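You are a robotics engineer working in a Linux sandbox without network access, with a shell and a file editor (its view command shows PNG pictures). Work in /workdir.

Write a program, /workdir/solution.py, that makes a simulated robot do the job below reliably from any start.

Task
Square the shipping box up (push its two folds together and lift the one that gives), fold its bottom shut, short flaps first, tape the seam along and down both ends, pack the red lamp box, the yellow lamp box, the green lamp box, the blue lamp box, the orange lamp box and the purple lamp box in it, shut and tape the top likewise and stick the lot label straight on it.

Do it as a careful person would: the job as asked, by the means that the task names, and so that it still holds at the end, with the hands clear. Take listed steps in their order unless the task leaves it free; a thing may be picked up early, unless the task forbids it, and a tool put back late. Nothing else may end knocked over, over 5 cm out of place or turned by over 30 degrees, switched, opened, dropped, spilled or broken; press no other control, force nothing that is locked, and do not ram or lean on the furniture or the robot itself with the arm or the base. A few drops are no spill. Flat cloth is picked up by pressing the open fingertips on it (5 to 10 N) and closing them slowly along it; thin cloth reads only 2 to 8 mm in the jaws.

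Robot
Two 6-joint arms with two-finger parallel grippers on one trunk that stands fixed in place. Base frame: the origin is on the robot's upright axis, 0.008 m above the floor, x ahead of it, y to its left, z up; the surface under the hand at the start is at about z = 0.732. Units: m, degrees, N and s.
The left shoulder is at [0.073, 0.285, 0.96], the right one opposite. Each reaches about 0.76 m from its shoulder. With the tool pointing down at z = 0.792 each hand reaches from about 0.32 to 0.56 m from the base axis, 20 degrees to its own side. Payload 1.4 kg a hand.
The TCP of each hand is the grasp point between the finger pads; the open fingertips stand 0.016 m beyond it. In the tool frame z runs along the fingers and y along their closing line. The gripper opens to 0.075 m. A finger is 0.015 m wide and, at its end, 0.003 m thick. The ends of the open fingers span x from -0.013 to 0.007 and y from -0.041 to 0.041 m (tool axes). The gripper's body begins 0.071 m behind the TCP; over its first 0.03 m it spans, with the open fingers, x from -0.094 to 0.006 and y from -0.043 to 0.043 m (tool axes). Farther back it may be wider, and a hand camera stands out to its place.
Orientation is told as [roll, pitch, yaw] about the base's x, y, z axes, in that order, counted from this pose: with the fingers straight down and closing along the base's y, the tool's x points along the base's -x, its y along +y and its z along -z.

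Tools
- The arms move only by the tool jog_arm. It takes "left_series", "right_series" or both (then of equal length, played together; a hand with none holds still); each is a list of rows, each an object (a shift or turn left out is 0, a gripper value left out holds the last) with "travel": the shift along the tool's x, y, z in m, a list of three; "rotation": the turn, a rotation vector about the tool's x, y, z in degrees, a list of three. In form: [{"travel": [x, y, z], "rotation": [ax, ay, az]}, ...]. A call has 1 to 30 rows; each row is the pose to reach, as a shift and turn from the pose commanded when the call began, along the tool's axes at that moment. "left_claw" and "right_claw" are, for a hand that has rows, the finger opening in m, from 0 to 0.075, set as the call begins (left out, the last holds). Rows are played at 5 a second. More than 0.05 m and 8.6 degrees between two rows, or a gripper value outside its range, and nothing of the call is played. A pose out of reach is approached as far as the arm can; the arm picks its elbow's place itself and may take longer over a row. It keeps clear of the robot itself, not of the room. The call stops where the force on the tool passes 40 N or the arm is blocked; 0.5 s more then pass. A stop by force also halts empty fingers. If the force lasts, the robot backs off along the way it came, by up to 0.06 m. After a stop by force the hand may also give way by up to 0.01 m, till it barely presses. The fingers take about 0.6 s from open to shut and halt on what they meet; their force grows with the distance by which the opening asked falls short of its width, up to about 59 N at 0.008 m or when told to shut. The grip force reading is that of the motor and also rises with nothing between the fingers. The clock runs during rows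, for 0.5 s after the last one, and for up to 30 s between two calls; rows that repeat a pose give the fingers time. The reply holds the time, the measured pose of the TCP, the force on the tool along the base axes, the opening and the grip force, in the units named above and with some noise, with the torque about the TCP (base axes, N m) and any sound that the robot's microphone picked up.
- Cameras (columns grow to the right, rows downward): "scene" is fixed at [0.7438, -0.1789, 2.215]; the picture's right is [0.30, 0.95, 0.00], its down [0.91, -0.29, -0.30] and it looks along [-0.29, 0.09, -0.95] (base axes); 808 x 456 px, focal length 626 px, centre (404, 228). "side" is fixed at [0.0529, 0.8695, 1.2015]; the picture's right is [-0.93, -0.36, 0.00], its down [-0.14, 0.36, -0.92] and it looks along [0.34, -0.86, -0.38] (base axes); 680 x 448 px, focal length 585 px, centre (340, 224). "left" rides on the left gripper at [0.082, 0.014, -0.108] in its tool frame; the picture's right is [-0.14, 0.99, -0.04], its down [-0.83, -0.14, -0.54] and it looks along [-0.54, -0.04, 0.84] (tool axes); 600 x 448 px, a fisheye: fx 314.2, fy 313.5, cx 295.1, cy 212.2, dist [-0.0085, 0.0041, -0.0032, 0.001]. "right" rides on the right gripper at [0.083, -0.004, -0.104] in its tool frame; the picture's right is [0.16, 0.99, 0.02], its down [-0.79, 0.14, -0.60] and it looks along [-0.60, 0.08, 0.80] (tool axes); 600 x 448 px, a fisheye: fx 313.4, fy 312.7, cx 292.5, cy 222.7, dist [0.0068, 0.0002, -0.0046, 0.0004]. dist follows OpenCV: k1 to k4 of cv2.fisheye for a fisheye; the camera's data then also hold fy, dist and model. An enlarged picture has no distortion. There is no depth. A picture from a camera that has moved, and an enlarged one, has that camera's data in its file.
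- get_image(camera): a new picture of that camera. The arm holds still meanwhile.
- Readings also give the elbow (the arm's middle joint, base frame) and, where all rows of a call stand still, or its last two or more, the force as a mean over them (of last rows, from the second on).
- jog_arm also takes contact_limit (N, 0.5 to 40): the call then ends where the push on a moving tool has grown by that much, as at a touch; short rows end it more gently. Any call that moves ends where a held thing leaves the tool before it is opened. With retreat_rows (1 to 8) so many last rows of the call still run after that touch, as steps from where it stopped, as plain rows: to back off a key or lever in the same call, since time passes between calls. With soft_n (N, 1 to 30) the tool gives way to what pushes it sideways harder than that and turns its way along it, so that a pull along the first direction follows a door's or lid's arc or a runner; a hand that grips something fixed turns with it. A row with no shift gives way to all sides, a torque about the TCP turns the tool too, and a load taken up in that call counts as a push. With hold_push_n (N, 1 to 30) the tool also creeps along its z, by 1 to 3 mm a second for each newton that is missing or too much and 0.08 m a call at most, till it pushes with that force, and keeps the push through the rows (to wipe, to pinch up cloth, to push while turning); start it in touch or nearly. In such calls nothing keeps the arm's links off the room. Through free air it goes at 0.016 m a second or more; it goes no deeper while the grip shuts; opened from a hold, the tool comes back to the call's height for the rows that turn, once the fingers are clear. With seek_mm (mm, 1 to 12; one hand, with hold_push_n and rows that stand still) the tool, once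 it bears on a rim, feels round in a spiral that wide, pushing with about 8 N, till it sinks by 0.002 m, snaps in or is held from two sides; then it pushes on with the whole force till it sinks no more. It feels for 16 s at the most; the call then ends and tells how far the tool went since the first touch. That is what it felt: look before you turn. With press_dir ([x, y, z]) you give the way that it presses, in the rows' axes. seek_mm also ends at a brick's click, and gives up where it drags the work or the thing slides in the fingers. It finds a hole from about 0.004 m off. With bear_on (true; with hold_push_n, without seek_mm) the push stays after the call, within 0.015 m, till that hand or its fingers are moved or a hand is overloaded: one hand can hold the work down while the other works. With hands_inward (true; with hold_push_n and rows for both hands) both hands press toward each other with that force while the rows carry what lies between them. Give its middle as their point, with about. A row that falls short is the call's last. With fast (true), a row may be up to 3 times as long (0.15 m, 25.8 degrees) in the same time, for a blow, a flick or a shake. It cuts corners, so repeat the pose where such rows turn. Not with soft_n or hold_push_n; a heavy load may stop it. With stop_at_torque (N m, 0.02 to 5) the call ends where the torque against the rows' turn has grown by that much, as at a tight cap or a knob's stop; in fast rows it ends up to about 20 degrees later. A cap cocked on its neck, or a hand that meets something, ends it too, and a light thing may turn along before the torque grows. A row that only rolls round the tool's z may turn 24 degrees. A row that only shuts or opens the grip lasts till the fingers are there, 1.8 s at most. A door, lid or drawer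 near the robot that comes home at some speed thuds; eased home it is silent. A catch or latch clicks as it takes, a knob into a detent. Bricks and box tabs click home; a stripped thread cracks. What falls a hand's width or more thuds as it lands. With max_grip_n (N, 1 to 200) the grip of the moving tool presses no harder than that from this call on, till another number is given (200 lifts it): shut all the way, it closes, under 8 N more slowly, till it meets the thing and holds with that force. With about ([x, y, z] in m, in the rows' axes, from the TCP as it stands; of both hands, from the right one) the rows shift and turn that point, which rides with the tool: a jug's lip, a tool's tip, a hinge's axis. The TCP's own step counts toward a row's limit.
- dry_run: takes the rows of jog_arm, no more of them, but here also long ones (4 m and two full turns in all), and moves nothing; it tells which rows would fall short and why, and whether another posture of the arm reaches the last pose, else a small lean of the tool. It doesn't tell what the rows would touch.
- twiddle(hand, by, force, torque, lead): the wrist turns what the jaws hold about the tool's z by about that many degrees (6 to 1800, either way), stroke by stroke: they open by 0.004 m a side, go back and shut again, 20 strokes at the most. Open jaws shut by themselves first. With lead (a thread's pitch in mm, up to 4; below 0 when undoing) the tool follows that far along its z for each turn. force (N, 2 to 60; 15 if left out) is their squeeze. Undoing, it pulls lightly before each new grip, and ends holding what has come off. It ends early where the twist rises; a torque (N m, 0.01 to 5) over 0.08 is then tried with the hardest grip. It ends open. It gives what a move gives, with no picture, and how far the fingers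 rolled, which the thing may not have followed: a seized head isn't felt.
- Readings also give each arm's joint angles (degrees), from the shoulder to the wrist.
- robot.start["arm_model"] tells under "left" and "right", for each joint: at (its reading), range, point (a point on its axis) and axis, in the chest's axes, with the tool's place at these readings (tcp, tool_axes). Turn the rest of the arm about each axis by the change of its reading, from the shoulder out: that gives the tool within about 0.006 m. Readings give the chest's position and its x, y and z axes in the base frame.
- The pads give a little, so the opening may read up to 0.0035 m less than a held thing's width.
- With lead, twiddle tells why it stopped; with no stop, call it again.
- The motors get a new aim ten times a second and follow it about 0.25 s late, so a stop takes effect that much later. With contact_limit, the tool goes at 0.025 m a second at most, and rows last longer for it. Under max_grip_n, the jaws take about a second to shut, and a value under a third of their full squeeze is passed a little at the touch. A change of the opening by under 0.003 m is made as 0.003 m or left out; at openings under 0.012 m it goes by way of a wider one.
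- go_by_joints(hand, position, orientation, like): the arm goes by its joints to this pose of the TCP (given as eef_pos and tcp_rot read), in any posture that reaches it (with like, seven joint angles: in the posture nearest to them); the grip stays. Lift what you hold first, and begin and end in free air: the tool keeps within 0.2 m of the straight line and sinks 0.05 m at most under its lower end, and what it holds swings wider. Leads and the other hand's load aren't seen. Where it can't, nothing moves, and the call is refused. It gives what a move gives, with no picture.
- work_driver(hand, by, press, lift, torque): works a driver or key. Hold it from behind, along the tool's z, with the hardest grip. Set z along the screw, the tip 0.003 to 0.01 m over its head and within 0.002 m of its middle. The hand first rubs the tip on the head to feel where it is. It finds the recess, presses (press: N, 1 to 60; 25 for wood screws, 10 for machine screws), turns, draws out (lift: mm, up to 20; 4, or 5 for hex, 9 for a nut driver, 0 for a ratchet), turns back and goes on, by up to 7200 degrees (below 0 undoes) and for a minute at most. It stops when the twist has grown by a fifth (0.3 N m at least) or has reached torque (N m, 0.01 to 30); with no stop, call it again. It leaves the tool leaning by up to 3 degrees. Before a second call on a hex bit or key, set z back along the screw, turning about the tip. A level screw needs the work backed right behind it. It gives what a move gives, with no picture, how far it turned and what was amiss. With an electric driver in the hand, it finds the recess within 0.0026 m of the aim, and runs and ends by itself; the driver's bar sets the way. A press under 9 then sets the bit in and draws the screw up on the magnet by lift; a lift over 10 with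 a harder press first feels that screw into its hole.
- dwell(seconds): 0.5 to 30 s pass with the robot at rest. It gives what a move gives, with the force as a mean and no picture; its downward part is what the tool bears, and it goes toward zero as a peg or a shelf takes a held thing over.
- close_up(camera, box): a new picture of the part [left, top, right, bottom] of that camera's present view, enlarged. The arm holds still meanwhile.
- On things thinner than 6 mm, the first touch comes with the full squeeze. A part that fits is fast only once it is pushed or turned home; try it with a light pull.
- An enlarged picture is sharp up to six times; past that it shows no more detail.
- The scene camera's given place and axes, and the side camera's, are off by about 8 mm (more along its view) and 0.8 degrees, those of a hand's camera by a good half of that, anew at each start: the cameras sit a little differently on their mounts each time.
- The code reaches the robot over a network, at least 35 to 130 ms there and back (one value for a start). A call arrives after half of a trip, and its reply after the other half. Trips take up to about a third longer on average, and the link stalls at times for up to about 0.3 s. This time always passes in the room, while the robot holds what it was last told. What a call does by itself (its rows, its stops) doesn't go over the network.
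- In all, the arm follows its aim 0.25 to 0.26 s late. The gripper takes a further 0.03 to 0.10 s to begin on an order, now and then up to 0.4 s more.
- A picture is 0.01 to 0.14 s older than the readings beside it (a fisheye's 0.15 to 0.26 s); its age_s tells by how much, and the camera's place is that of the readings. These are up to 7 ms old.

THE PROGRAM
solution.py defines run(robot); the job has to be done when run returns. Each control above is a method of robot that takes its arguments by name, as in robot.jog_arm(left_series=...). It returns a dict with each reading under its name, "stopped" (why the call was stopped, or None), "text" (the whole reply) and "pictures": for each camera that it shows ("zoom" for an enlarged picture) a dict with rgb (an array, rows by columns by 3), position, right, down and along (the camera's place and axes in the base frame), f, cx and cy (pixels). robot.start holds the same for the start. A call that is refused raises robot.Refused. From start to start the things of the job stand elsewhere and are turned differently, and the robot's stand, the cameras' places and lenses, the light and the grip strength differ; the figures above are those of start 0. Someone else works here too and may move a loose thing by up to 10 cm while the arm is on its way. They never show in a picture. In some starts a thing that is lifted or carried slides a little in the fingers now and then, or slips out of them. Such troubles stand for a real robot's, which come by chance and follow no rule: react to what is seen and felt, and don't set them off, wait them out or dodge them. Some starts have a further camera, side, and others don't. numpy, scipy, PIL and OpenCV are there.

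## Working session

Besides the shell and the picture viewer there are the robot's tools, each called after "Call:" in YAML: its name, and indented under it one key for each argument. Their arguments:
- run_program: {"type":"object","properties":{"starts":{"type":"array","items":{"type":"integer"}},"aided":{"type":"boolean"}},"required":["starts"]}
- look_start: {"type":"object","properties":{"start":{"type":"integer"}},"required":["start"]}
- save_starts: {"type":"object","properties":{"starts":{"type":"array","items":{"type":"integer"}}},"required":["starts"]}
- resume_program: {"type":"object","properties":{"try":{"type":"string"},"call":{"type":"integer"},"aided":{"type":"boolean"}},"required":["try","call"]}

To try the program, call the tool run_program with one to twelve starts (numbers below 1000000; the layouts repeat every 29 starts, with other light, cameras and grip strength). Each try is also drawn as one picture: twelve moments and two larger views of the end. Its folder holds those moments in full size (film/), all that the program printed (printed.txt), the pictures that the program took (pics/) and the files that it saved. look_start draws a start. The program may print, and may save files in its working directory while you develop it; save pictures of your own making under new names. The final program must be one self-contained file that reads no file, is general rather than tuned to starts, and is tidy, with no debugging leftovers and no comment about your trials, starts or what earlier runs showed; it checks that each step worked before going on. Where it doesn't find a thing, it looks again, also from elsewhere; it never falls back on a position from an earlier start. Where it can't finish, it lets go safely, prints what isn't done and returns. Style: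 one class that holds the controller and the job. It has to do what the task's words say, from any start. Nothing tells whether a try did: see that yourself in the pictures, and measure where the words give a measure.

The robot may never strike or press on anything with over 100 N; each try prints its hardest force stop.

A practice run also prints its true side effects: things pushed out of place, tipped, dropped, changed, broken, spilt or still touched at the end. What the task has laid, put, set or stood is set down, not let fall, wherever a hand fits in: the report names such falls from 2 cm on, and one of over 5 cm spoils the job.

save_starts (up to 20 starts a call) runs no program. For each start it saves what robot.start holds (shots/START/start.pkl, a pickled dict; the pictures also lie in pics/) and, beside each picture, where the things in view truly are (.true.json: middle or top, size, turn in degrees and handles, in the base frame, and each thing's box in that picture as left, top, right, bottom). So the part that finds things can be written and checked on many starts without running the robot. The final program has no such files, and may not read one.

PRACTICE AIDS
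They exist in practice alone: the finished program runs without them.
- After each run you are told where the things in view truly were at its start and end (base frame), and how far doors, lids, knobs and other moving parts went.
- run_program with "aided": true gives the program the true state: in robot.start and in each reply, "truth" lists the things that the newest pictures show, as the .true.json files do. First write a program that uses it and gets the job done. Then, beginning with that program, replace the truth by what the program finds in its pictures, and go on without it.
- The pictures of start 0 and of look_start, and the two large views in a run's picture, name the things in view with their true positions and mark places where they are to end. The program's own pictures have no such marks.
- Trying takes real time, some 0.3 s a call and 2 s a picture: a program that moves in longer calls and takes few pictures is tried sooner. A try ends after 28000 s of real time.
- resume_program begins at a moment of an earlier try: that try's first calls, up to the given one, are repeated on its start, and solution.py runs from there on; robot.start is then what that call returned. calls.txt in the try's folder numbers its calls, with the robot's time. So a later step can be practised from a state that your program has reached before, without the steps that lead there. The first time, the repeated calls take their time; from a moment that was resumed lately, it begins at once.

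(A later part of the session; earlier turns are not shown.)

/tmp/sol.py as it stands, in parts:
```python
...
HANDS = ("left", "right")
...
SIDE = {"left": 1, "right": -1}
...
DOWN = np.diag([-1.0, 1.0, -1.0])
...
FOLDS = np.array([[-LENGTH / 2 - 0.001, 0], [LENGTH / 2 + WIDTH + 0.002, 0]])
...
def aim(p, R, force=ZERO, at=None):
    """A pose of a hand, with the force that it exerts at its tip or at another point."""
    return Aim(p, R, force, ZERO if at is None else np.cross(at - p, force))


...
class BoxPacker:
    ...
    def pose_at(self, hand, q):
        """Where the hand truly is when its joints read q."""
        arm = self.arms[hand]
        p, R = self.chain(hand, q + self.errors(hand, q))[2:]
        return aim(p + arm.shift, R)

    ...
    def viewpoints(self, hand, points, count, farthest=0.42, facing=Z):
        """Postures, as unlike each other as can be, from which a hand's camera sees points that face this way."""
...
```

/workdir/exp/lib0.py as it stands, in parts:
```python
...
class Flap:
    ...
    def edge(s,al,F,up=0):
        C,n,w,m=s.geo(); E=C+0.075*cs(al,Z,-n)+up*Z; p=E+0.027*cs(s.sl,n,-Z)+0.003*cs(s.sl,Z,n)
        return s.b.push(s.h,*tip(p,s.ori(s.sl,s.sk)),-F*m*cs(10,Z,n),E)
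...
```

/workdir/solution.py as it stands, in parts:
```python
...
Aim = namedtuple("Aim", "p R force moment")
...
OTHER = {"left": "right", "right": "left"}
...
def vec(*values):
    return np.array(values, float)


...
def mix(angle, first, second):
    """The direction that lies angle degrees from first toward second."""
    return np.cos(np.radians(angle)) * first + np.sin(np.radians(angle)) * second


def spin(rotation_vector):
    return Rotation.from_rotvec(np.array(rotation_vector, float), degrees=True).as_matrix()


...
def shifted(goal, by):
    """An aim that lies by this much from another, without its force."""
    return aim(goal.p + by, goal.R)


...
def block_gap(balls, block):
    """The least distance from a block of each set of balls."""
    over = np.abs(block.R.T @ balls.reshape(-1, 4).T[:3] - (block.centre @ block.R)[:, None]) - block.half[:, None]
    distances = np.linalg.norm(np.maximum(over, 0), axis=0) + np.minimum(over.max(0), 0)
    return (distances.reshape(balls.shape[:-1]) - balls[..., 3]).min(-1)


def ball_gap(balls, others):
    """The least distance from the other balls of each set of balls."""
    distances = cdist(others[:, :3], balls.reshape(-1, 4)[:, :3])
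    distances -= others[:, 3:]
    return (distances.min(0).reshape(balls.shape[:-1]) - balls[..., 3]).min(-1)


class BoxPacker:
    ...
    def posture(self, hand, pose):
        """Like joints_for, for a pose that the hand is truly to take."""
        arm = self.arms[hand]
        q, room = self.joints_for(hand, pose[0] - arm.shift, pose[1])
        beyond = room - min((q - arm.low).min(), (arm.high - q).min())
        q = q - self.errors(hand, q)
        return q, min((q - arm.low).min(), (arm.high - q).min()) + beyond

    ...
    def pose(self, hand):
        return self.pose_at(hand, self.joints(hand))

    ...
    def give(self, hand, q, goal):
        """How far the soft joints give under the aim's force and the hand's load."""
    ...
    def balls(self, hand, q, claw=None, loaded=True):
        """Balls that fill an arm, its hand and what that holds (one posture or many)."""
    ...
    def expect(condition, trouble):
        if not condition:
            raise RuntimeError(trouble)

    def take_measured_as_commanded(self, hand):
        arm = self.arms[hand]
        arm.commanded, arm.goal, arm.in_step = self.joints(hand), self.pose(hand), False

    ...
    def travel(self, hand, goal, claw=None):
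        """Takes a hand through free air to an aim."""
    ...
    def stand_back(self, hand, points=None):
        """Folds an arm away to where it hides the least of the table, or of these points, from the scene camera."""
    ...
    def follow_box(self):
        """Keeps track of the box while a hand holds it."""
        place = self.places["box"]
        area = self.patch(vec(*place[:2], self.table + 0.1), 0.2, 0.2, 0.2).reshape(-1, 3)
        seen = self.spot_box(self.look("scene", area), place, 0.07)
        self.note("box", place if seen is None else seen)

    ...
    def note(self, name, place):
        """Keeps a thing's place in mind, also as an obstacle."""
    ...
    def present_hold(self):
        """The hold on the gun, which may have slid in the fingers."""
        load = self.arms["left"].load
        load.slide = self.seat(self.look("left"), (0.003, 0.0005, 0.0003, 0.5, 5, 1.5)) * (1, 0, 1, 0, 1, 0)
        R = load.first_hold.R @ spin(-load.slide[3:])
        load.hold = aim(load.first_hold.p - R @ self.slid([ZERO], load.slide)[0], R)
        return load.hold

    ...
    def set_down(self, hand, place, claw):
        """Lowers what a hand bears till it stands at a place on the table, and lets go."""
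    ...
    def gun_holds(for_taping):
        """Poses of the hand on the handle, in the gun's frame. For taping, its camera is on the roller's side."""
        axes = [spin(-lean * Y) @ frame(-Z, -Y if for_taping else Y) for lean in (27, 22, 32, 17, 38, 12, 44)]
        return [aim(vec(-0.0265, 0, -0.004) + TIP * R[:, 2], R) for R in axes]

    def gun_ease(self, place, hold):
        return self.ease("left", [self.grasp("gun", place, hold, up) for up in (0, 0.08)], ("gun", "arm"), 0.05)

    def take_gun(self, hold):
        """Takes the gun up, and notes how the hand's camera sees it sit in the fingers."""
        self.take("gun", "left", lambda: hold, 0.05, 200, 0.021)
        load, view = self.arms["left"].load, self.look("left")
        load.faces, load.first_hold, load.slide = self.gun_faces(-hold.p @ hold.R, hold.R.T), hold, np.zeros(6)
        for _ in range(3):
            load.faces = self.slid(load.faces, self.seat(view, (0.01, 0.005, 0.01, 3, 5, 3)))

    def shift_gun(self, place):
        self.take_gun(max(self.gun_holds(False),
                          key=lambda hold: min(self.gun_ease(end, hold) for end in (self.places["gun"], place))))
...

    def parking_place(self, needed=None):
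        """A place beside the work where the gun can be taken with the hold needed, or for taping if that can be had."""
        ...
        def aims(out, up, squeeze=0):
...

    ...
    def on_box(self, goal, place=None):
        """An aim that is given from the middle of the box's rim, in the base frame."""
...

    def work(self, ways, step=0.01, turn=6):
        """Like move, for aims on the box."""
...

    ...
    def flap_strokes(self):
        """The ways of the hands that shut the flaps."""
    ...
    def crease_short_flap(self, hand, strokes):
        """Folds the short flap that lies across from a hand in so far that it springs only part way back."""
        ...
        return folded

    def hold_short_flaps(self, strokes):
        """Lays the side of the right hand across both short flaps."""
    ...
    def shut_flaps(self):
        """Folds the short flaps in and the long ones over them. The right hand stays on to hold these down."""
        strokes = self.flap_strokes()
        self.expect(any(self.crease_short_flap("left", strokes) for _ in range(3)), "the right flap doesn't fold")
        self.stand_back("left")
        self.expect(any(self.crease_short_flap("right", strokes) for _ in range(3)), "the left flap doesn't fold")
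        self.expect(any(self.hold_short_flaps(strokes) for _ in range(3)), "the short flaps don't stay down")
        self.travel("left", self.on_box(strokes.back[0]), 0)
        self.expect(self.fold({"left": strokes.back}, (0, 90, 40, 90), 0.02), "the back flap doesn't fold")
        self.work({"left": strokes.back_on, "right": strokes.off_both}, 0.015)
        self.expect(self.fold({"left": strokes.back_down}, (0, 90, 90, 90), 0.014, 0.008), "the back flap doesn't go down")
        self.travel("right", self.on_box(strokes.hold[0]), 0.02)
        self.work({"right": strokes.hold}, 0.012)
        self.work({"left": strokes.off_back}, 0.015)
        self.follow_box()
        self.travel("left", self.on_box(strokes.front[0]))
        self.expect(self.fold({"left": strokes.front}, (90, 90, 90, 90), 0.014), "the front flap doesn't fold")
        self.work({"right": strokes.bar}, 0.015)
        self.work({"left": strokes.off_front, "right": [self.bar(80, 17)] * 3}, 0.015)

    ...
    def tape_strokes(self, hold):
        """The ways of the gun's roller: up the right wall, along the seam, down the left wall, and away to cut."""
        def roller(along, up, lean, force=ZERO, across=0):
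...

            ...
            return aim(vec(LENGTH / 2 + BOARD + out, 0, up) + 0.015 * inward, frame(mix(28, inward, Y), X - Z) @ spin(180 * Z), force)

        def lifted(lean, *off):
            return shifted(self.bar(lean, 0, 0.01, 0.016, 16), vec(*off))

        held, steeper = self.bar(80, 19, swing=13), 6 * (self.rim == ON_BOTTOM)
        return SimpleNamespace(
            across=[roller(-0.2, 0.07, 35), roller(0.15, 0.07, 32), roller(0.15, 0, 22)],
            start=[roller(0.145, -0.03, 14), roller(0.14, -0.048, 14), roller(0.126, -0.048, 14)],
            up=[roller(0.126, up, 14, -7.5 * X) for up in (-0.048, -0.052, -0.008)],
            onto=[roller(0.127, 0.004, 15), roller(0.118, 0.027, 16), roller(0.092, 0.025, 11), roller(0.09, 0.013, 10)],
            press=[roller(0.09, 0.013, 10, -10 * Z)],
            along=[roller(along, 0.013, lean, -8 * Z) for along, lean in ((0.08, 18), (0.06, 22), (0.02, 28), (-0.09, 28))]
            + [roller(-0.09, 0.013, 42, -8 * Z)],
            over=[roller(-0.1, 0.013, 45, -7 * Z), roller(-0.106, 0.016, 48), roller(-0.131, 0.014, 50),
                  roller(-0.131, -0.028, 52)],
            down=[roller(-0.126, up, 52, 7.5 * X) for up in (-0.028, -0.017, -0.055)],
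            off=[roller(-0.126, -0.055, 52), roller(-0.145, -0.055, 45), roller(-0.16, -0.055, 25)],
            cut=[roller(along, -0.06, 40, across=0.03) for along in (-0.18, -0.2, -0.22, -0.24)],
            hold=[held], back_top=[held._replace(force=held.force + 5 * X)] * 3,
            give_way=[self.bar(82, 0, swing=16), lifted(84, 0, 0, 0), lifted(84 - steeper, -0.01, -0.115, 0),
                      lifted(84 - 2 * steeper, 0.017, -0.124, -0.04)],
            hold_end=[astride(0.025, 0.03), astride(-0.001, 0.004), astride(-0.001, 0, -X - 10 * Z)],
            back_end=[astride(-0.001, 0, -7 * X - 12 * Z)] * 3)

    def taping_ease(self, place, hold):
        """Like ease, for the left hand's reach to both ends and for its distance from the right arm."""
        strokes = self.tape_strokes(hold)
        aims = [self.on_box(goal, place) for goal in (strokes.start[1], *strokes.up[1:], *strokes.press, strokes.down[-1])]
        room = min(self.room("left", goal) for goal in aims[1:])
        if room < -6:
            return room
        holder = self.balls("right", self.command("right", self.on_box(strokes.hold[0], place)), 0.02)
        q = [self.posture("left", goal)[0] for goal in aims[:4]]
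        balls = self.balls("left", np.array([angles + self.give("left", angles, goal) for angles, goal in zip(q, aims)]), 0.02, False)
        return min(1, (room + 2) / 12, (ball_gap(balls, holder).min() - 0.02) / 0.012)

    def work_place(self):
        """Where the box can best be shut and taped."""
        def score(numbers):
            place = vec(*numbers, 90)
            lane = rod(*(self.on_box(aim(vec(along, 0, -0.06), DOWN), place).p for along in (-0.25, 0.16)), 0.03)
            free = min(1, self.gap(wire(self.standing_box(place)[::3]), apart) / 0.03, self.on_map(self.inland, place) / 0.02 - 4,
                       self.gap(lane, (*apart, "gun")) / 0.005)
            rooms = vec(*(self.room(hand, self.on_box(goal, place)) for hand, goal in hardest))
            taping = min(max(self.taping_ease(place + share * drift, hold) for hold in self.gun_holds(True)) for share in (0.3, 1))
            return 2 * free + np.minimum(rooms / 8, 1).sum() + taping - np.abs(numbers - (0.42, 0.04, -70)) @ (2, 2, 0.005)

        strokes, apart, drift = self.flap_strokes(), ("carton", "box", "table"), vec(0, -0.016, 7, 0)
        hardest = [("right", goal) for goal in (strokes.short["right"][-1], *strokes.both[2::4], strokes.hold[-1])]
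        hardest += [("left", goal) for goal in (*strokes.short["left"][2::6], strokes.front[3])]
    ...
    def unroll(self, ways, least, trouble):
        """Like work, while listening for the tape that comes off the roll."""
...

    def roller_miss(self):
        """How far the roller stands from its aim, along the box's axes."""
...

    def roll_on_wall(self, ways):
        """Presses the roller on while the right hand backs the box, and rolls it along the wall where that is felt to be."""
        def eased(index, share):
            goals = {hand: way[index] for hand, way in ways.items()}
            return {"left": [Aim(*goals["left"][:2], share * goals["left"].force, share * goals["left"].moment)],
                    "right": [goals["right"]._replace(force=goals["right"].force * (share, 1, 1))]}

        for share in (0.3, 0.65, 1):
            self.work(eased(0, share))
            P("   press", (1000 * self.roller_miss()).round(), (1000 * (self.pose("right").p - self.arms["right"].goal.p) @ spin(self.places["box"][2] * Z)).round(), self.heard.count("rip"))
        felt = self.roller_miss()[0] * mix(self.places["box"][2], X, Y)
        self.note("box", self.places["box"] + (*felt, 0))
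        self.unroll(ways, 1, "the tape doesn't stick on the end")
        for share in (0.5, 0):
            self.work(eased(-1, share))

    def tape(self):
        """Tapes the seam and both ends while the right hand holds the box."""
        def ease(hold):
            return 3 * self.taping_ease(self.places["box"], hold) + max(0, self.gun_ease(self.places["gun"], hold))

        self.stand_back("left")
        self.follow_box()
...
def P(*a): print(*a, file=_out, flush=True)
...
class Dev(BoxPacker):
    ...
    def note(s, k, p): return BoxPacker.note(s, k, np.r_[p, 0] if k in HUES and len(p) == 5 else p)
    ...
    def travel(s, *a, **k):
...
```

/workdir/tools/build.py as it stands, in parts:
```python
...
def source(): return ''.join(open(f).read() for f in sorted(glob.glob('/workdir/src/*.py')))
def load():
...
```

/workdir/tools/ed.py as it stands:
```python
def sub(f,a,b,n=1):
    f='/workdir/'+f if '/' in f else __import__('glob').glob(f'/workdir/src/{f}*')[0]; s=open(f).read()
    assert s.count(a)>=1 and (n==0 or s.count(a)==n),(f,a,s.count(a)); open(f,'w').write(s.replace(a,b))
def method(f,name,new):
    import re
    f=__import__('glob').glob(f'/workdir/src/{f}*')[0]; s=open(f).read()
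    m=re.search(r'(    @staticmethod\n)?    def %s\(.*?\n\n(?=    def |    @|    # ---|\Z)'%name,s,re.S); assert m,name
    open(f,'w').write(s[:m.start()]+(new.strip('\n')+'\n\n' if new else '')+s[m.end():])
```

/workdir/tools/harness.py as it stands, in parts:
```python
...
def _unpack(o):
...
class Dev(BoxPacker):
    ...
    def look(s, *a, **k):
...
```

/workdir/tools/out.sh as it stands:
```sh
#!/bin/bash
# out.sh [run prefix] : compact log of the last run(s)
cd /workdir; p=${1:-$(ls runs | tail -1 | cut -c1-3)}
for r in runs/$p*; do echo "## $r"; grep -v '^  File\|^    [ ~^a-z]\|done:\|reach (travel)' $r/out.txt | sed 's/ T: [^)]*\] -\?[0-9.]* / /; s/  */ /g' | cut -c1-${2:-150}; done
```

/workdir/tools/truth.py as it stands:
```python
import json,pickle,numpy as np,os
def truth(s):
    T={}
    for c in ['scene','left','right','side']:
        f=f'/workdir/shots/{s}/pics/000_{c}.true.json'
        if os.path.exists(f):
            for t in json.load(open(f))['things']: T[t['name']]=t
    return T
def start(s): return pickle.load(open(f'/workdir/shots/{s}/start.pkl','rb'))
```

```bash
cd /workdir && bash tools/out.sh 106; ./py tools/mont.py view/a.png 3 0.8 $(ls -tr runs/106_start9/pics/*.png | grep -v /000_ | tail -4 | head -3)
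```

```text
## runs/106_start9
0 [-1. 2. -0.] [] [6.8, -12.7, -3.2]
-0.004 [-0. 2. 3.] [] [3.9, -10.9, -1.4]
0.004 [-1. 1. -3.] [] [2.3, -6.8, -5.3]
0.012 [-2. -1. -3.] [] [1.3, -5.4, -6.6]
0.02 [-2. -2. -2.] [] [1.4, -5.2, -4.9]
0.028 [-2. -2. -0.] [] [1.5, -4.0, -6.8]
0.036 [-2. -2. -3.] [] [0.8, -5.5, -6.4]
0.04 [-2. -2. -1.] [] [1.5, -4.5, -6.0]
 [196] x 90 in [0.416, 0.064, 0.912] th [92.6, 87.4] bb=90 fb=88 lb=90 rb=90
0.5 [ 3. -3. 0.] [] [-2.6, 1.2, -6.4]
0 [ 9. -2. 4.] [] [0.3, -3.8, -2.2]
onto [ 6. -0. -2.] [] [0.9, -1.0, -4.8]
onto [ 2. 1. -3.] [] [0.3, -0.5, -4.0]
onto [2. 0. 4.] [] [1.2, -4.1, -1.5]
onto [2. 1. 5.] [] [-2.3, 5.7, -8.7]
[204] !! heard: snap, rip
onto [-0. -1. 1.] ['snap', 'rip'] [1.1, -1.8, 6.6]
onto [ 7. -1. -0.] [] [0.4, -2.6, 4.7]
 seat [-0.0005 0. 0.0001 -0.0585 -2.8249 -0.6223] 0.76
Aim(p=array([-0.0206, 0. , -0.0188]), R=array([[ 0.9407, 0. , 0.3391],
== [207] t=403.2 end
```

```bash
cd /workdir
cat > /tmp/e.py <<'E'
from ed import *
sub('65','''roller(0.145, -0.03, 14), roller(0.14, -0.048, 14), roller(0.126, -0.048, 14)],''','''roller(0.145, -0.025, 14), roller(0.138, -0.035, 14), roller(0.126, -0.035, 14)],''')
sub('65','(-0.048, -0.052, -0.008)','(-0.035, -0.056, -0.007)')
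sub('65','(-0.028, -0.017, -0.055)]','(-0.028, -0.015, -0.066)]')
sub('65','off=[roller(-0.126, -0.055, 52), roller(-0.145, -0.055, 45)','off=[roller(-0.126, -0.06, 52), roller(-0.145, -0.055, 45)')
sub('65','''            press=[roller(0.09, 0.013, 10, -10 * Z)],''','''            press=[roller(0.09, 0.013, 10, -10 * Z)] * 2,''')
method('65','taping_ease','''    def taping_ease(self, place, hold):
        """Like ease, for the left hand's reach to both ends and for the right arm's distance from it and from the trunk."""
        def commanded(hand, goal):
            arm, q = self.arms[hand], self.posture(hand, goal)[0]
            return self.balls(hand, q + self.give(hand, q, goal) - arm.offsets, 0.02, False) - (*arm.shift, 0)

        strokes = self.tape_strokes(hold)
        holding, aside, *aims = (self.on_box(goal, place) for goal in (
            strokes.hold[0], strokes.give_way[-1], strokes.start[1], *strokes.up[1:], strokes.press[0], strokes.down[-1]))
        room = min(self.room("left", goal) for goal in aims[1:])
        if room < -6:
            return room
        holder = commanded("right", holding)
        gaps = [ball_gap(commanded("left", goal), holder) for goal in aims[:4]]
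        gaps.append(block_gap(commanded("right", aside)[8:], self.obstacles["robot"][0]) + 0.008)
        return min(1, (room + 3) / 12, (min(gaps) - 0.018) / 0.018)
''')
sub('65','''            taping = min(max(self.taping_ease(place + share * drift, hold) for hold in self.gun_holds(True)) for share in (0.3, 1))
            return 2 * free + np.minimum(rooms / 8, 1).sum() + taping - np.abs(numbers - (0.42, 0.04, -70)) @ (2, 2, 0.005)

        strokes, apart, drift = self.flap_strokes(), ("carton", "box", "table"), vec(0, -0.016, 7, 0)
''','''            taping = min(max(self.taping_ease(place + drift, hold) for hold in self.gun_holds(True))
                         for drift in ((-0.005, -0.008, 4, 0), (-0.013, 0, -2, 0)))
            return 2 * free + np.minimum(rooms / 8, 1).sum() + 2 * taping - np.abs(numbers - (0.435, 0.05, -72)) @ (2, 2, 0.005)

        strokes, apart = self.flap_strokes(), ("carton", "box", "table")
''')
method('65','unroll','''    def unroll(self, ways):
        """Like work. It tells how often tape was heard to come off the roll, and 0 if it was heard to part."""
        before = len(self.heard)
        self.work(ways, 0.006)
        P("   heard", self.heard[before:], (1000 * self.roller_miss()).round())
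        return self.heard[before:].count("rip") * ("snap" not in self.heard[before:])
''')
method('65','roll_on_wall','''    def roll_on_wall(self, ways):
        """Presses the roller on while the right hand backs the box, and rolls it along the wall where that is felt to be.

        It tells whether the tape stuck.
        """
        def eased(index, share):
            goals = {hand: way[index] for hand, way in ways.items()}
            return {"left": [Aim(*goals["left"][:2], share * goals["left"].force, share * goals["left"].moment)],
                    "right": [goals["right"]._replace(force=goals["right"].force * (share, 1, 1))]}

        for share in (0.3, 0.65, 1):
            self.work(eased(0, share))
            P("   press", (1000 * self.roller_miss()).round(), (1000 * (self.pose("right").p - self.arms["right"].goal.p) @ spin(self.places["box"][2] * Z)).round(), self.heard.count("rip"))
        place = self.places["box"]
        felt = vec(*self.roller_miss()[0] * mix(place[2], X, Y), 0)
        self.note("box", place + felt)
        stuck = self.unroll(ways)
        for share in (0.5, 0):
            self.work(eased(-1, share))
        self.note("box", place + felt / 2)
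        return stuck
''')
method('65','tape','''    def tape_right_end(self):
        """Starts the tape on the right wall and rolls it over the edge. It tells whether the tape stuck all the way."""
        strokes = self.tape_strokes(self.present_hold())
        self.work({"left": strokes.start})
        if self.roll_on_wall({"left": strokes.up, "right": strokes.back_top}):
            if self.unroll({"left": strokes.onto + strokes.press}) and self.roller_miss()[2] > -0.012:
                return strokes
            self.work({"left": strokes.onto[:1:-1]})
        self.work({"left": [shifted(strokes.across[1], 0.04 * Z), strokes.across[2]]}, 0.015)
        self.follow_box()
        return None

    def tape_left_end(self, strokes):
        """Rolls the tape from the seam's end down the left wall. It tells whether the tape stuck."""
        self.work({"left": strokes.over})
        if self.roll_on_wall({"left": strokes.down, "right": strokes.back_end}):
            return True
        self.work({"left": [strokes.off[1], *strokes.over[:0:-1], shifted(strokes.along[-1], 0.01 * (X + Z)), strokes.along[-1]]})
        return False

    def tape(self):
        """Tapes the seam and both ends while the right hand holds the box."""
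        def ease(hold):
            return 3 * self.taping_ease(self.places["box"], hold) + max(0, self.gun_ease(self.places["gun"], hold))

        self.stand_back("left")
        self.follow_box()
        hold = max(self.gun_holds(True), key=ease)
        P("   taping ease", self.taping_ease(self.places["box"], hold), hold.R[2, 2])
        if self.gun_ease(self.places["gun"], hold) < 0.5:
            self.shift_gun(self.parking_place(hold))
        strokes = self.tape_strokes(hold)
        self.work({"right": strokes.hold})
        self.follow_box()
        self.take_gun(hold)
        self.travel("left", self.on_box(strokes.across[0]))
        self.work({"left": strokes.across}, 0.03)
        strokes = self.insist(self.tape_right_end, "the tape doesn't stick on the right end")
        self.work({"right": strokes.give_way}, 0.015)
        self.expect(self.unroll({"left": strokes.along}) > 3, "the tape doesn't stick on the seam")
        self.follow_box()
        self.travel("right", self.on_box(strokes.hold_end[0]), 0.035)
        self.work({"right": strokes.hold_end})
        self.insist(partial(self.tape_left_end, strokes), "the tape doesn't stick on the left end")
        cuts = self.heard.count("snap")
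        self.work({"left": strokes.off})
        for goal in strokes.cut:
            if self.heard.count("snap") == cuts:
                self.work({"left": [goal]})
        self.expect(self.heard.count("snap") > cuts, "the tape isn't cut")
        self.work({"right": strokes.hold_end[::-1]})
        self.stand_back("right")
        self.set_down("left", self.places["gun"], 0.05)
        self.peek_ends()
''')
sub('20','''    def take_measured_as_commanded''','''    @staticmethod
    def insist(attempt, trouble, times=3):
        """Repeats an attempt till it gives a result."""
        for _ in range(times):
            result = attempt()
            if result:
                return result
            P("   AGAIN:", trouble)
        raise RuntimeError(trouble)

    def take_measured_as_commanded''')
for h,n in (('left','right'),('right','left')):
    sub('60',f'self.expect(any(self.crease_short_flap("{h}", strokes) for _ in range(3)), ',f'self.insist(partial(self.crease_short_flap, "{h}", strokes), ')
sub('60','self.expect(any(self.hold_short_flaps(strokes) for _ in range(3)), ','self.insist(partial(self.hold_short_flaps, strokes), ')
E
./py /tmp/e.py; grep -l "094\|wall" dev/*.py | head; diff <(./py -c "import build;print(build.source())") runs/094_start6/solution.py | tail -22 | cut -c1-220; sed -n '/ s2$/,$p' runs/104_start4/out.txt | grep -v '^  File\|^    [ ~^a-z]' | cut -c1-200 | head -20
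```

```text
>         s.worst = (0,); BoxPacker.travel(s, *a, **k); s.mark()
>         if s.worst[0] < -2: P(f'[{s.n}] reach (travel)', *s.worst)
>     def short(s, tag=''):
>         t = s.fresh; b = t.get('shipping box', {})
>         P(f'  [{s.n}] {tag} T:', b.get('centre'), b.get('yaw'), b.get('tilt'), 'in', t.get('shipping box inside', {}).get('top'), 'th', [v['now'] for k, v in t.items() if 'wall' in k][:2],
>           ' '.join(k[13] + k.split()[3][0] + '=' + str(int(v['now'])) for k, v in sorted(t.items()) if 'flap' in k))
>     def peek(s, tag='', at=None, size=0.16, camera='side'):
>         at = vec(0.44, 0.03, 0.85) if at is None else at
>         s.look(camera if camera in s.lenses else 'scene', corners(Block(at, np.eye(3), np.full(3, size)))); s.short(tag)
>     def dump(s): pickle.dump(dict(views=s.views, states=s.states), open('log.pkl', 'wb'))
> def run(robot):
>     s = Dev(robot, STATE and pickle.loads(zlib.decompress(base64.b64decode(STATE))))
>     try: main(s)
>     except BaseException: P('ABORT', traceback.format_exc()[-900:])
>     s.mark('end'); s.dump()
> STATE=b'eJzMXAdcU+fXDhvCljgQBUQcQXbYEB6WRkUccYGETcKQERkqRhCQgCgVW2krdVu0ta1ora1YRxC11lbUalu01oFaR3F1gFu/exKwoGjt+Pf38fNCuPe9533Oc973nOfcBAs137T0ZSm/8quGVmjlZOXmJFfRS4MscaJ1Wly61Do+c7byjGZGXLq46pkLFdoJ4oycLHFVVNVQAc6d80
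> def main(s):
>     for h in HANDS:
>         pts=np.array([s.on_box(aim(vec(-SIDE[h]*.114,a,z),DOWN)).p for a in (-.05,.05) for z in (-.11,-.03)])
>         for q in s.viewpoints(h,pts,1,.2,-.8*SIDE[h]*mix(s.places['box'][2],X,Y)):
>             s.travel(h,s.pose_at(h,q)); s.look(h,pts)
>         s.stand_back(h)
== [90] t=142.0 s2
   done: lay the tape gun ready cpu 9
fold -0.0084
fold -0.0038
fold -0.002
fold -0.0019
8 0.0786
  [115] over T: [0.529, 0.108, 0.747] -97.0 0 in [0.48, 0.114, 0.824] th [2.0, 178.0] bb=0 bt=0 fb=0 lb=0 lt=0
  [119] squared T: [0.529, 0.108, 0.747] -97.0 0 in [0.48, 0.114, 0.824] th [] 
[143] reach (travel) -12.6 left [-6.  5. 77. 99. 57. 35.]
ABORT Traceback (most recent call last):
    P(place, self.locate("carton", "left"))
RuntimeError: the carton isn't to be seen

== [154] t=296.7 end
```

```bash
cd /workdir && cat src/30_vision.py | cut -c1-170
```

```text
    # ------------------------------------------------------------------ seeing

    def mount_of(self, camera, picture):
        """A camera's given place and axes: in the base frame, or in that of the hand that it rides on."""
        p = np.array(picture["position"], float)
        R = Rotation.from_matrix(np.stack([picture[key] for key in ("right", "down", "along")], 1)).as_matrix()
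        if camera in HANDS:
            tip, axes = self.read_pose(camera)
            return axes.T @ (p - tip), axes.T @ R
        return p, R

    def camera_pose(self, camera, q=None):
        """A camera's true place and axes; that of a hand's camera when the joints read q."""
        (p, R), error = self.mounts[camera], self.camera_errors[camera]
        p, R = p + R @ error[:3], R @ spin(error[3:])
        if camera in HANDS:
            hand = self.pose_at(camera, q)
            return hand.p + hand.R @ p, hand.R @ R
        return p, R

    def view_of(self, camera, picture):
        return SimpleNamespace(
            camera=camera, rgb=np.ascontiguousarray(picture["rgb"]), q=self.joints(camera) if camera in HANDS else None,
            focal=vec(picture["f"], picture.get("fy", picture["f"])), centre=vec(picture["cx"], picture["cy"]),
            fisheye=picture["dist"] if picture.get("model") == "fisheye" else None,
            postures=[(hand, self.joints(hand), self.opening(hand)) for hand in HANDS])

    def project(self, view, points):
        p, R = self.camera_pose(view.camera, view.q)
        seen = (points - p) @ R
        flat, depth = seen[..., :2], seen[..., 2:]
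        if view.fisheye is None:
            return view.centre + view.focal * flat / np.maximum(depth, 0.01)
        radius = np.linalg.norm(flat, axis=-1, keepdims=True) + 1e-12
        angle = np.arctan2(radius, depth)
        return view.centre + view.focal * flat / radius * angle * np.polyval([*view.fisheye[::-1], 1], angle ** 2)

    def look(self, camera, points=None):
        """A new picture; with points, one that is enlarged round them."""
        if camera in HANDS:
            self.call("dwell", seconds=0.5)
        if points is None:
            return self.view_of(camera, self.call("get_image", camera=camera)["pictures"][camera])
        whole = self.view_of(camera, self.lenses[camera])
        size = vec(*whole.rgb.shape[1::-1])
        pixels = self.project(whole, np.asarray(points))
        half = size / 2 * np.clip((np.ptp(pixels, axis=0) / size).max(), 1 / 5, 0.9)
        middle = np.clip((pixels.min(0) + pixels.max(0)) / 2, half, size - half)
        box = [int(edge) for edge in (*(middle - half), *(middle + half))]
        return self.view_of(camera, self.call("close_up", camera=camera, box=box)["pictures"]["zoom"])

    @staticmethod
    def sample(image, pixels):
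        maps = np.float32(pixels).reshape(-1, pixels.shape[-2], 2)
        values = cv2.remap(image, maps, None, cv2.INTER_LINEAR)
        return values.reshape(pixels.shape[:-1] + image.shape[2:])

    @staticmethod
    def smooth(view):
        return cv2.GaussianBlur(np.float32(view.rgb), (0, 0), 1.0)

    @staticmethod
    def tint(rgb):
        """A colour without its brightness."""
        return (rgb + 1) / (rgb + 1).sum(-1, keepdims=True)

    def likeness(self, view, colour, tolerance, darkest=0.3):
        """A picture that is 1 where the view has this colour in any light and -1 where it hasn't."""
        rgb = self.smooth(view)
        off = np.linalg.norm(self.tint(rgb) - self.tint(colour), axis=-1) / tolerance
        bright = rgb.sum(-1) / colour.sum() / darkest
        return np.float32(np.clip(3 * np.minimum(1 - off, bright - 1), -1, 1))

    def hues(self, view):
        """A view's hue, saturation and value, and the table's hue in it."""
        hue, saturation, value = np.moveaxis(cv2.cvtColor(self.smooth(view) / 255, cv2.COLOR_RGB2HSV), -1, 0)
        table = np.median(np.r_[185, hue[(hue > 150) & (hue < 214) & (saturation > 0.55) & (value > 0.2)]])
        return hue, saturation, value, table

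    def hue_likeness(self, view, name, palest=0.33):
        """Like likeness, for one of the strong colours. Where another of them shows, it is 0."""
        hue, saturation, value, table = self.hues(view)
        strong = np.min([(saturation - palest) / 0.05, (value - 0.13) / 0.03, np.abs(hue - table) / 2 - 3.5], 0)
        fits = {other: np.clip(np.minimum(strong, 4 - np.abs(wrap(hue - middle)) / 3), -1, 1)
                for other, middle in HUES.items()}
        return np.float32(np.maximum(fits.pop(name), np.minimum(np.max(list(fits.values()), 0), 0)))

    def only_hue(self, view, name):
        return np.where(self.hue_likeness(view, name) > 0, np.float32(1), np.float32(-1))

    def shaded_card(self, view):
        """Like likeness, for card that may be taped, or stand in the shade and take on the table's colour."""
        red, green, blue = np.moveaxis(np.log((self.smooth(view) + 1) / self.card[view.camera]), -1, 0)
        margins = (0.41 - np.abs(red - green + 0.19)) / 0.05, (0.43 - np.abs(blue - green + 0.32)) / 0.025
        return np.float32(np.clip(np.minimum(*margins), -1, 1))

    def paper(self, view, point):
        """Like likeness, for a label near a point, with its print left out."""
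        size = view.focal[0] * 0.007 / np.linalg.norm(point - self.camera_pose(view.camera, view.q)[0])
        likeness = self.likeness(view, self.card[view.camera] * PAPER, 0.03, 0.45)
        return cv2.morphologyEx(likeness, cv2.MORPH_CLOSE, np.ones((2 * int(size) + 1,) * 2))

    def unhidden(self, view):
        """A picture that is 0 where an arm or its load may be in the way and 1 elsewhere."""
        mask = np.ones(view.rgb.shape[:2], np.float32)
        eye, axes = self.camera_pose(view.camera, view.q)
        balls = np.vstack([self.balls(hand, q, claw, loaded=False) for hand, q, claw in view.postures])
        balls = balls[(balls[:, :3] - eye) @ axes[:, 2] > 0.07]
        radii = (balls[:, 3] + 0.006) * view.focal[0] / np.linalg.norm(balls[:, :3] - eye, axis=1)
        for pixel, radius in zip(np.clip(self.project(view, balls[:, :3]), -9999, 9999), radii):
            cv2.circle(mask, (int(pixel[0]), int(pixel[1])), int(radius), 0, -1)
        for hand, q, _ in view.postures:
            load, pose = self.arms[hand].load, self.pose_at(hand, q)
            if load and load.weight and hand != view.camera:
                cv2.fillConvexPoly(mask, cv2.convexHull(np.int32(self.project(view, pose.p + load.balls[:, :3] @ pose.R.T))), 0)
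        return mask

    def outline(self, view, solids, spacing=5):
        """The silhouette of convex solids: its mask, and points on its edge with their outward normals.

        The points are given as weights on the solids' corners, so that they move with these.
        """
        eye = self.camera_pose(view.camera, view.q)[0]
        points = np.vstack(solids)
        mask = np.zeros(view.rgb.shape[:2], np.uint8)
        pick, first, weights, normals = np.eye(len(points)), 0, [], []
        for solid in solids:
            seen = (solid - eye) @ frame(solid.mean(0) - eye, vec(0.6, 0.8, 0.1))
            ring = first + cv2.convexHull(np.float32(seen[:, :2] / seen[:, 2:]), returnPoints=False)[:, 0]
            first += len(solid)
            pixels, rim = self.project(view, points[ring]), []
            lengths = np.linalg.norm(np.roll(pixels, -1, 0) - pixels, axis=1)
            for a, b, length in zip(ring, np.roll(ring, -1), lengths):
                line = np.linspace(pick[a], pick[b], min(int(length / spacing), 40) + 2)
                rim.append(self.project(view, line @ points))
                weights.append(line[1:-1])
                normals.append(unit(rim[-1][2:] - rim[-1][:-2])[:, ::-1] * (1, -1))
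            cv2.fillPoly(mask, [np.int32(np.clip(np.vstack(rim), -9999, 9999) * 16)], 1, shift=4)
        cv2.fillPoly(mask, cv2.findContours(mask, cv2.RETR_EXTERNAL, cv2.CHAIN_APPROX_SIMPLE)[0], 1)
        weights, normals = np.vstack(weights), np.vstack(normals)
        pixels = self.project(view, weights @ points)
        beyond = self.sample(mask, pixels[:, None] + normals[:, None] * vec(2, 4, 7)[:, None])
        keep = ~beyond.any(1) & ((pixels > 6) & (pixels < vec(*mask.shape[::-1]) - 7)).all(1)
        return mask, weights[keep], normals[keep]

    def edges(self, view, likeness, solids, reach):
        """Where the picture shows the edge of a silhouette, sought up to reach pixels to both sides."""
        _, weights, normals = self.outline(view, solids)
        found = SimpleNamespace(view=view, weights=weights, normals=normals, pixels=normals, sought=0)
        if not len(weights):
            return found
        pixels = self.project(view, weights @ np.vstack(solids))
        width = 4 + reach // 4
        offsets = np.arange(-reach - width, reach + width + 1)
        lines = pixels[:, None] + normals[:, None] * offsets[:, None]
        visible = self.sample(self.unhidden(view), lines) > 0.99
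        sums = np.cumsum(self.sample(likeness, lines) * visible, 1)
        steps = (2 * sums[:, width:-width] - sums[:, :-2 * width] - sums[:, 2 * width:]) / width
        best = np.argmax(steps - 0.3 * np.abs(offsets[width:-width]) / reach, 1)
        rows = np.arange(len(best))
        slopes = np.linalg.norm(np.gradient(self.sample(self.smooth(view), lines), axis=1), axis=2)
        near = best[:, None] + width + np.arange(-3, 5)
        slopes = slopes[rows[:, None], near] ** 3 + 1e-9
        pixels = pixels + normals * ((slopes * offsets[near]).sum(1) / slopes.sum(1))[:, None]
        good = steps[rows, best] > 1.15
        found.weights, found.normals, found.pixels = weights[good], normals[good], pixels[good]
        found.sought = visible[:, reach:-reach].all(1).sum()
        return found

    def misfit(self, edges, solids):
        """How many pixels the solids' silhouette lies off the edges found."""
        return ((self.project(edges.view, edges.weights @ np.vstack(solids)) - edges.pixels) * edges.normals).sum(1)

    def fit(self, views, likenesses, shape, guess, spreads, reaches=(16, 8, 4)):
        """The numbers at which shape(numbers) best fits the views, and the share of its edge that is met."""
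        guess, spreads = np.array(guess, float), np.array(spreads, float)
        steps = np.zeros(len(guess))
        for reach in reaches:
            solids = shape(guess + steps * spreads)
            found = [self.edges(view, likeness, solids, reach) for view, likeness in zip(views, likenesses)]

            def misses(trial):
                moved = shape(guess + trial * spreads)
                off = np.concatenate([self.misfit(edges, moved) for edges in found]) * 4 / reach
                return np.r_[0.6 * np.sign(off) * np.sqrt(np.log1p(off ** 2)), trial]
            steps = least_squares(misses, steps, max_nfev=15, ftol=1e-4).x
        solids = shape(guess + steps * spreads)
        met = sum((np.abs(self.misfit(edges, solids)) < 2.5).sum() for edges in found)
        return guess + steps * spreads, met / max(20, sum(edges.sought for edges in found))

    def search(self, view, likeness, shape, guess, reach, yaws, depth=0):
        """The place within reach of the guess and the yaw at which shape(x, y, yaw, ...) best covers its colour.

        Sides that reach depth below the shape may have any colour.
        """
        likeness = likeness * self.unhidden(view)
        eye = self.camera_pose(view.camera, view.q)[0]
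        best, best_score = guess, -np.inf
        for yaw in yaws:
            solids = shape(vec(*guess[:2], yaw, *guess[3:]))
            points = np.vstack(solids)
            middle, extent = (points.min(0) + points.max(0)) / 2, np.ptp(points, axis=0)
            cell = max(0.0015, extent.max() / 70)
            span, extra = int((0.75 * np.linalg.norm(extent) + depth / 2) / cell), int(reach / cell) + 1
            ticks = np.arange(-span - extra, span + extra + 1) * cell
            grid = middle + ticks[:, None, None] * X + ticks[None, :, None] * Y
            inside, body = np.zeros((2, 2 * span + 1, 2 * span + 1), np.float32)
            for solid in solids:
                for mask, points in ((inside, solid), (body, np.vstack([solid, solid - depth * Z]))):
                    cast = eye + (points - eye) * ((middle[2] - eye[2]) / (points[:, 2:] - eye[2]))
                    cv2.fillConvexPoly(mask, cv2.convexHull(np.int32(np.round((cast - middle)[:, 1::-1] / cell + span))), 1)
            template = inside + body - cv2.dilate(body, np.ones((7, 7)))
            scores = cv2.matchTemplate(self.sample(likeness, self.project(view, grid)), template, cv2.TM_CCORR)
            score = scores.max() / np.abs(template).sum()
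            if score > best_score:
                shift = (np.array(np.unravel_index(scores.argmax(), scores.shape)) - extra) * cell
                best, best_score = vec(*(guess[:2] + shift), yaw, *guess[3:]), score
        return best, best_score

    @staticmethod
    def patch(centre, half_x, half_y, cell=0.005):
        """A level grid of points round a centre."""
        xs, ys = np.arange(-half_x, half_x + 1e-9, cell), np.arange(-half_y, half_y + 1e-9, cell)
        return centre + xs[:, None, None] * X + ys[None, :, None] * Y
```

```bash
cd /workdir && cat >> tools/harness.py <<'E'
def _peek_ends(s):
    if not PEEK_ENDS: return
    for h in HANDS:
        pts = np.array([s.on_box(aim(vec(-SIDE[h] * .114, a, z), DOWN)).p for a in (-.05, .05) for z in (-.09, 0)])
        for q in s.viewpoints(h, pts, 1, .2, -.8 * SIDE[h] * mix(s.places['box'][2], X, Y)):
            s.travel(h, s.pose_at(h, q)); s.look(h, pts); P('ENDPIC', s.n)
        s.stand_back(h)
Dev.peek_ends = _peek_ends; PEEK_ENDS = True
E
cat > tools/sq.py <<'E'
from off import *
for run in sys.argv[1:]:
  for d in sorted(glob.glob(f'/workdir/runs/{run}*')):
    L=pickle.load(open(d+'/log.pkl','rb')); S=L['states']; out=[]; err=None
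    for n in sorted(k for k in S if isinstance(k,int) and S.get('s2',0)<k<=S.get('s3',S.get('s2',0)+999)):
        b=Dev(SimpleNamespace(start={}),pickle.loads(zlib.decompress(S[n]))); pl=b.places['carton']
        if len(pl)>3: break
        T=[(b.pose(h).p-vec(*pl[:2],b.table))@spin(pl[2]*Z)-f[0]*X for h,f in zip(HANDS,FOLDS)]
        for v in _unpack(L['views']):
            i=v.truth.get('shipping box inside')
            if v.n==n and i: err=((vec(*i['top'])+.049*mix(pl[2]+90,X,Y)-vec(*pl[:2],b.table+.079))@spin(pl[2]*Z)*1000).round(); out=[]
        if T[0][2]<.04: out.append('%d:L%d,%d R%d,%d'%(n,*np.round(T[0][::2]*1000),*np.round(T[1][::2]*1000)))
    print(d[-10:],pl.round(3),err,*out)
E
./py tools/sq.py 104 084_start23
```

```text
Traceback (most recent call last):
  File "/workdir/tools/sq.py", line 9, in <module>
    for v in _unpack(L['views']):
             ^^^^^^^
NameError: name '_unpack' is not defined
```

```bash
cd /workdir && echo "unpack=_unpack" >> tools/off.py && sed -i 's/_unpack/unpack/' tools/sq.py && ./py tools/sq.py 104 084
```

```text
104_start0 [  0.407   0.066 -84.508  90.   ] [93.  3. 54.] 118:L-23,29 R-111,169
104_start1 [  0.442   0.057 -86.928  90.   ] [94.  4. 55.] 115:L-23,29 R-111,167
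104_start2 [  0.433   0.162 -73.319  90.   ] [97.  7. 57.] 126:L-23,29 R-110,171
104_start4 [  0.533   0.144 -97.698  90.   ] [37.  0. -1.] 116:L-22,34 R-112,168
104_start7 [  0.479   0.151 -77.241  90.   ] [96.  1. 59.] 119:L-22,29 R-111,173
104_start9 [  0.437   0.134 -73.984  90.   ] [95.  5. 57.] 119:L-23,29 R-112,175
84_start15 [  0.47    0.064 -85.325  90.   ] [93.  5. 55.] 119:L-21,30 R-110,168
84_start23 [  0.482   0.215 -67.783  90.   ] [24.  1.  0.] 114:L-22,28 R-111,167
084_start6 [  0.453   0.08  -80.977  90.   ] [94.  3. 57.] 112:L-23,29 R-111,168
```

```bash
cd /workdir && sed -i 's/if v.n==n and i:/if v.n==n and i and abs(T[0][2]-.1)<.02 and abs(T[1][2]-.1)<.02:/' tools/sq.py && ./py tools/sq.py 104 084; grep -n "def feel_table" -A16 src/38_calib.py
```

```text
104_start0 [  0.407   0.066 -84.508  90.   ] [ 1.  4. -1.] 106:L-11,5 R11,6 107:L-12,3 R11,5 108:L-11,3 R9,2 109:L-3,4 R-7,10 110:L-2,4 R-8,10 111:L-2,4 R-14,71 112:L-1,4 R-15,73 113:L-1,5 R-18,74 114:L2,5 R-27,80 118:L-23,29 R-111,169
104_start1 [  0.442   0.057 -86.928  90.   ] [ 1. -2. -1.] 103:L-13,6 R10,6 104:L-13,1 R11,6 105:L-11,1 R9,2 106:L-2,2 R-6,9 107:L-1,2 R-7,9 108:L-1,2 R-13,70 109:L0,3 R-14,72 110:L1,3 R-16,72 111:L3,3 R-26,76 115:L-23,29 R-111,167
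104_start2 [  0.433   0.162 -73.319  90.   ] [0. 1. 1.] 103:L-12,6 R9,8 104:L-13,2 R10,8 105:L-12,2 R8,2 106:L-5,3 R-11,9 107:L-4,3 R-12,10 108:L-5,3 R-18,67 109:L-4,3 R-20,73 110:L-3,3 R-21,72 111:L-2,4 R-23,75 112:L-2,4 R-24,75 113:L-1,4 R-26,74 114:L0,4 R-27,71 115:L-5,3 R-11,13 116:L-6,2 R6,2 117:L-5,3 R-10,11 118:L-4,3 R-12,13 119:L-4,3 R-18,68 120:L-4,3 R-20,73 121:L-3,3 R-22,74 122:L0,4 R-34,81 126:L-23,29 R-110,171
104_start4 [  0.533   0.144 -97.698  90.   ] [ 1.  0. -1.] 103:L-12,7 R10,7 104:L-12,5 R10,7 105:L-11,4 R6,6 106:L18,5 R-27,22 107:L19,5 R-29,18 108:L20,5 R-27,16 109:L21,5 R-30,16 110:L24,5 R-49,20 111:L37,5 R-104,80 116:L-22,34 R-112,168
104_start7 [  0.479   0.151 -77.241  90.   ] [ 0. -2.  3.] 106:L-12,5 R10,7 107:L-14,0 R11,7 108:L-12,0 R9,0 109:L-4,1 R-11,7 110:L-3,1 R-13,7 111:L-3,1 R-20,68 112:L-2,1 R-22,71 113:L-1,1 R-23,70 114:L0,1 R-25,71 115:L4,2 R-40,86 119:L-22,29 R-111,173
104_start9 [  0.437   0.134 -73.984  90.   ] [-0.  1.  1.] 106:L-12,5 R11,7 107:L-13,3 R11,7 108:L-10,3 R9,2 109:L-3,4 R-8,8 110:L-3,4 R-8,12 111:L-2,4 R-7,10 112:L-2,4 R-8,10 113:L-1,4 R-15,70 114:L-1,5 R-17,71 115:L0,4 R-26,76 119:L-23,29 R-112,175
84_start15 [  0.47    0.064 -85.325  90.   ] [ 2. -1. -1.] 107:L-12,7 R10,6 108:L-13,0 R10,6 109:L-11,0 R8,0 110:L-4,1 R-10,7 111:L-4,1 R-17,70 112:L-3,1 R-19,72 113:L-2,2 R-20,72 114:L-1,2 R-22,74 115:L1,3 R-32,76 119:L-21,30 R-110,168
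84_start23 [  0.482   0.215 -67.783  90.   ] [ 1. -1.  0.] 104:L-12,5 R9,7 105:L-14,1 R10,8 106:L-12,1 R8,3 107:L-5,1 R-9,11 108:L-5,2 R-8,5 109:L-5,2 R-8,9 110:L10,4 R-45,73 114:L-22,28 R-111,167
084_start6 [  0.453   0.08  -80.977  90.   ] [-0.  0.  1.] 100:L-11,5 R11,7 101:L-14,1 R11,7 102:L-11,2 R10,2 103:L-3,3 R-8,9 104:L-3,2 R-14,69 105:L-2,3 R-16,73 106:L-1,3 R-18,72 107:L0,3 R-19,72 108:L3,4 R-28,77 112:L-23,29 R-111,168
71:    def feel_table(self, hand):
72-        """Sets the fingertips on a bare spot of the table, and so finds their true height."""
73-        spots = self.patch(vec(0.42, 0.2 * SIDE[hand], self.table), 0.14, 0.34, 0.02).reshape(-1, 3)
74-        spots = spots[self.on_map(self.inland, spots) > 0.025]
75-        touch = max((aim(spot, spin((heading(spot - self.arms[hand].base) + roll) * Z) @ DOWN)
76-                     for spot in spots for roll in (-80, 0, 80)),
77-                    key=lambda goal: self.ease(hand, [goal], (), 0) - abs(goal.p[1]))
78-        self.travel(hand, shifted(touch, 0.04 * Z), 0)
79-        self.move({hand: [shifted(touch, -0.015 * Z)]}, 0.008)
80-        error = self.pose(hand).p[2] - self.table
81-        self.move({hand: [shifted(touch, 0.06 * Z)]})
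82-        if abs(error) > 0.011:
83-            raise RuntimeError("the table isn't felt where it is seen")
84-        self.arms[hand].shift = self.arms[hand].shift - error * Z
85-        self.stand_back(hand)
86-
```

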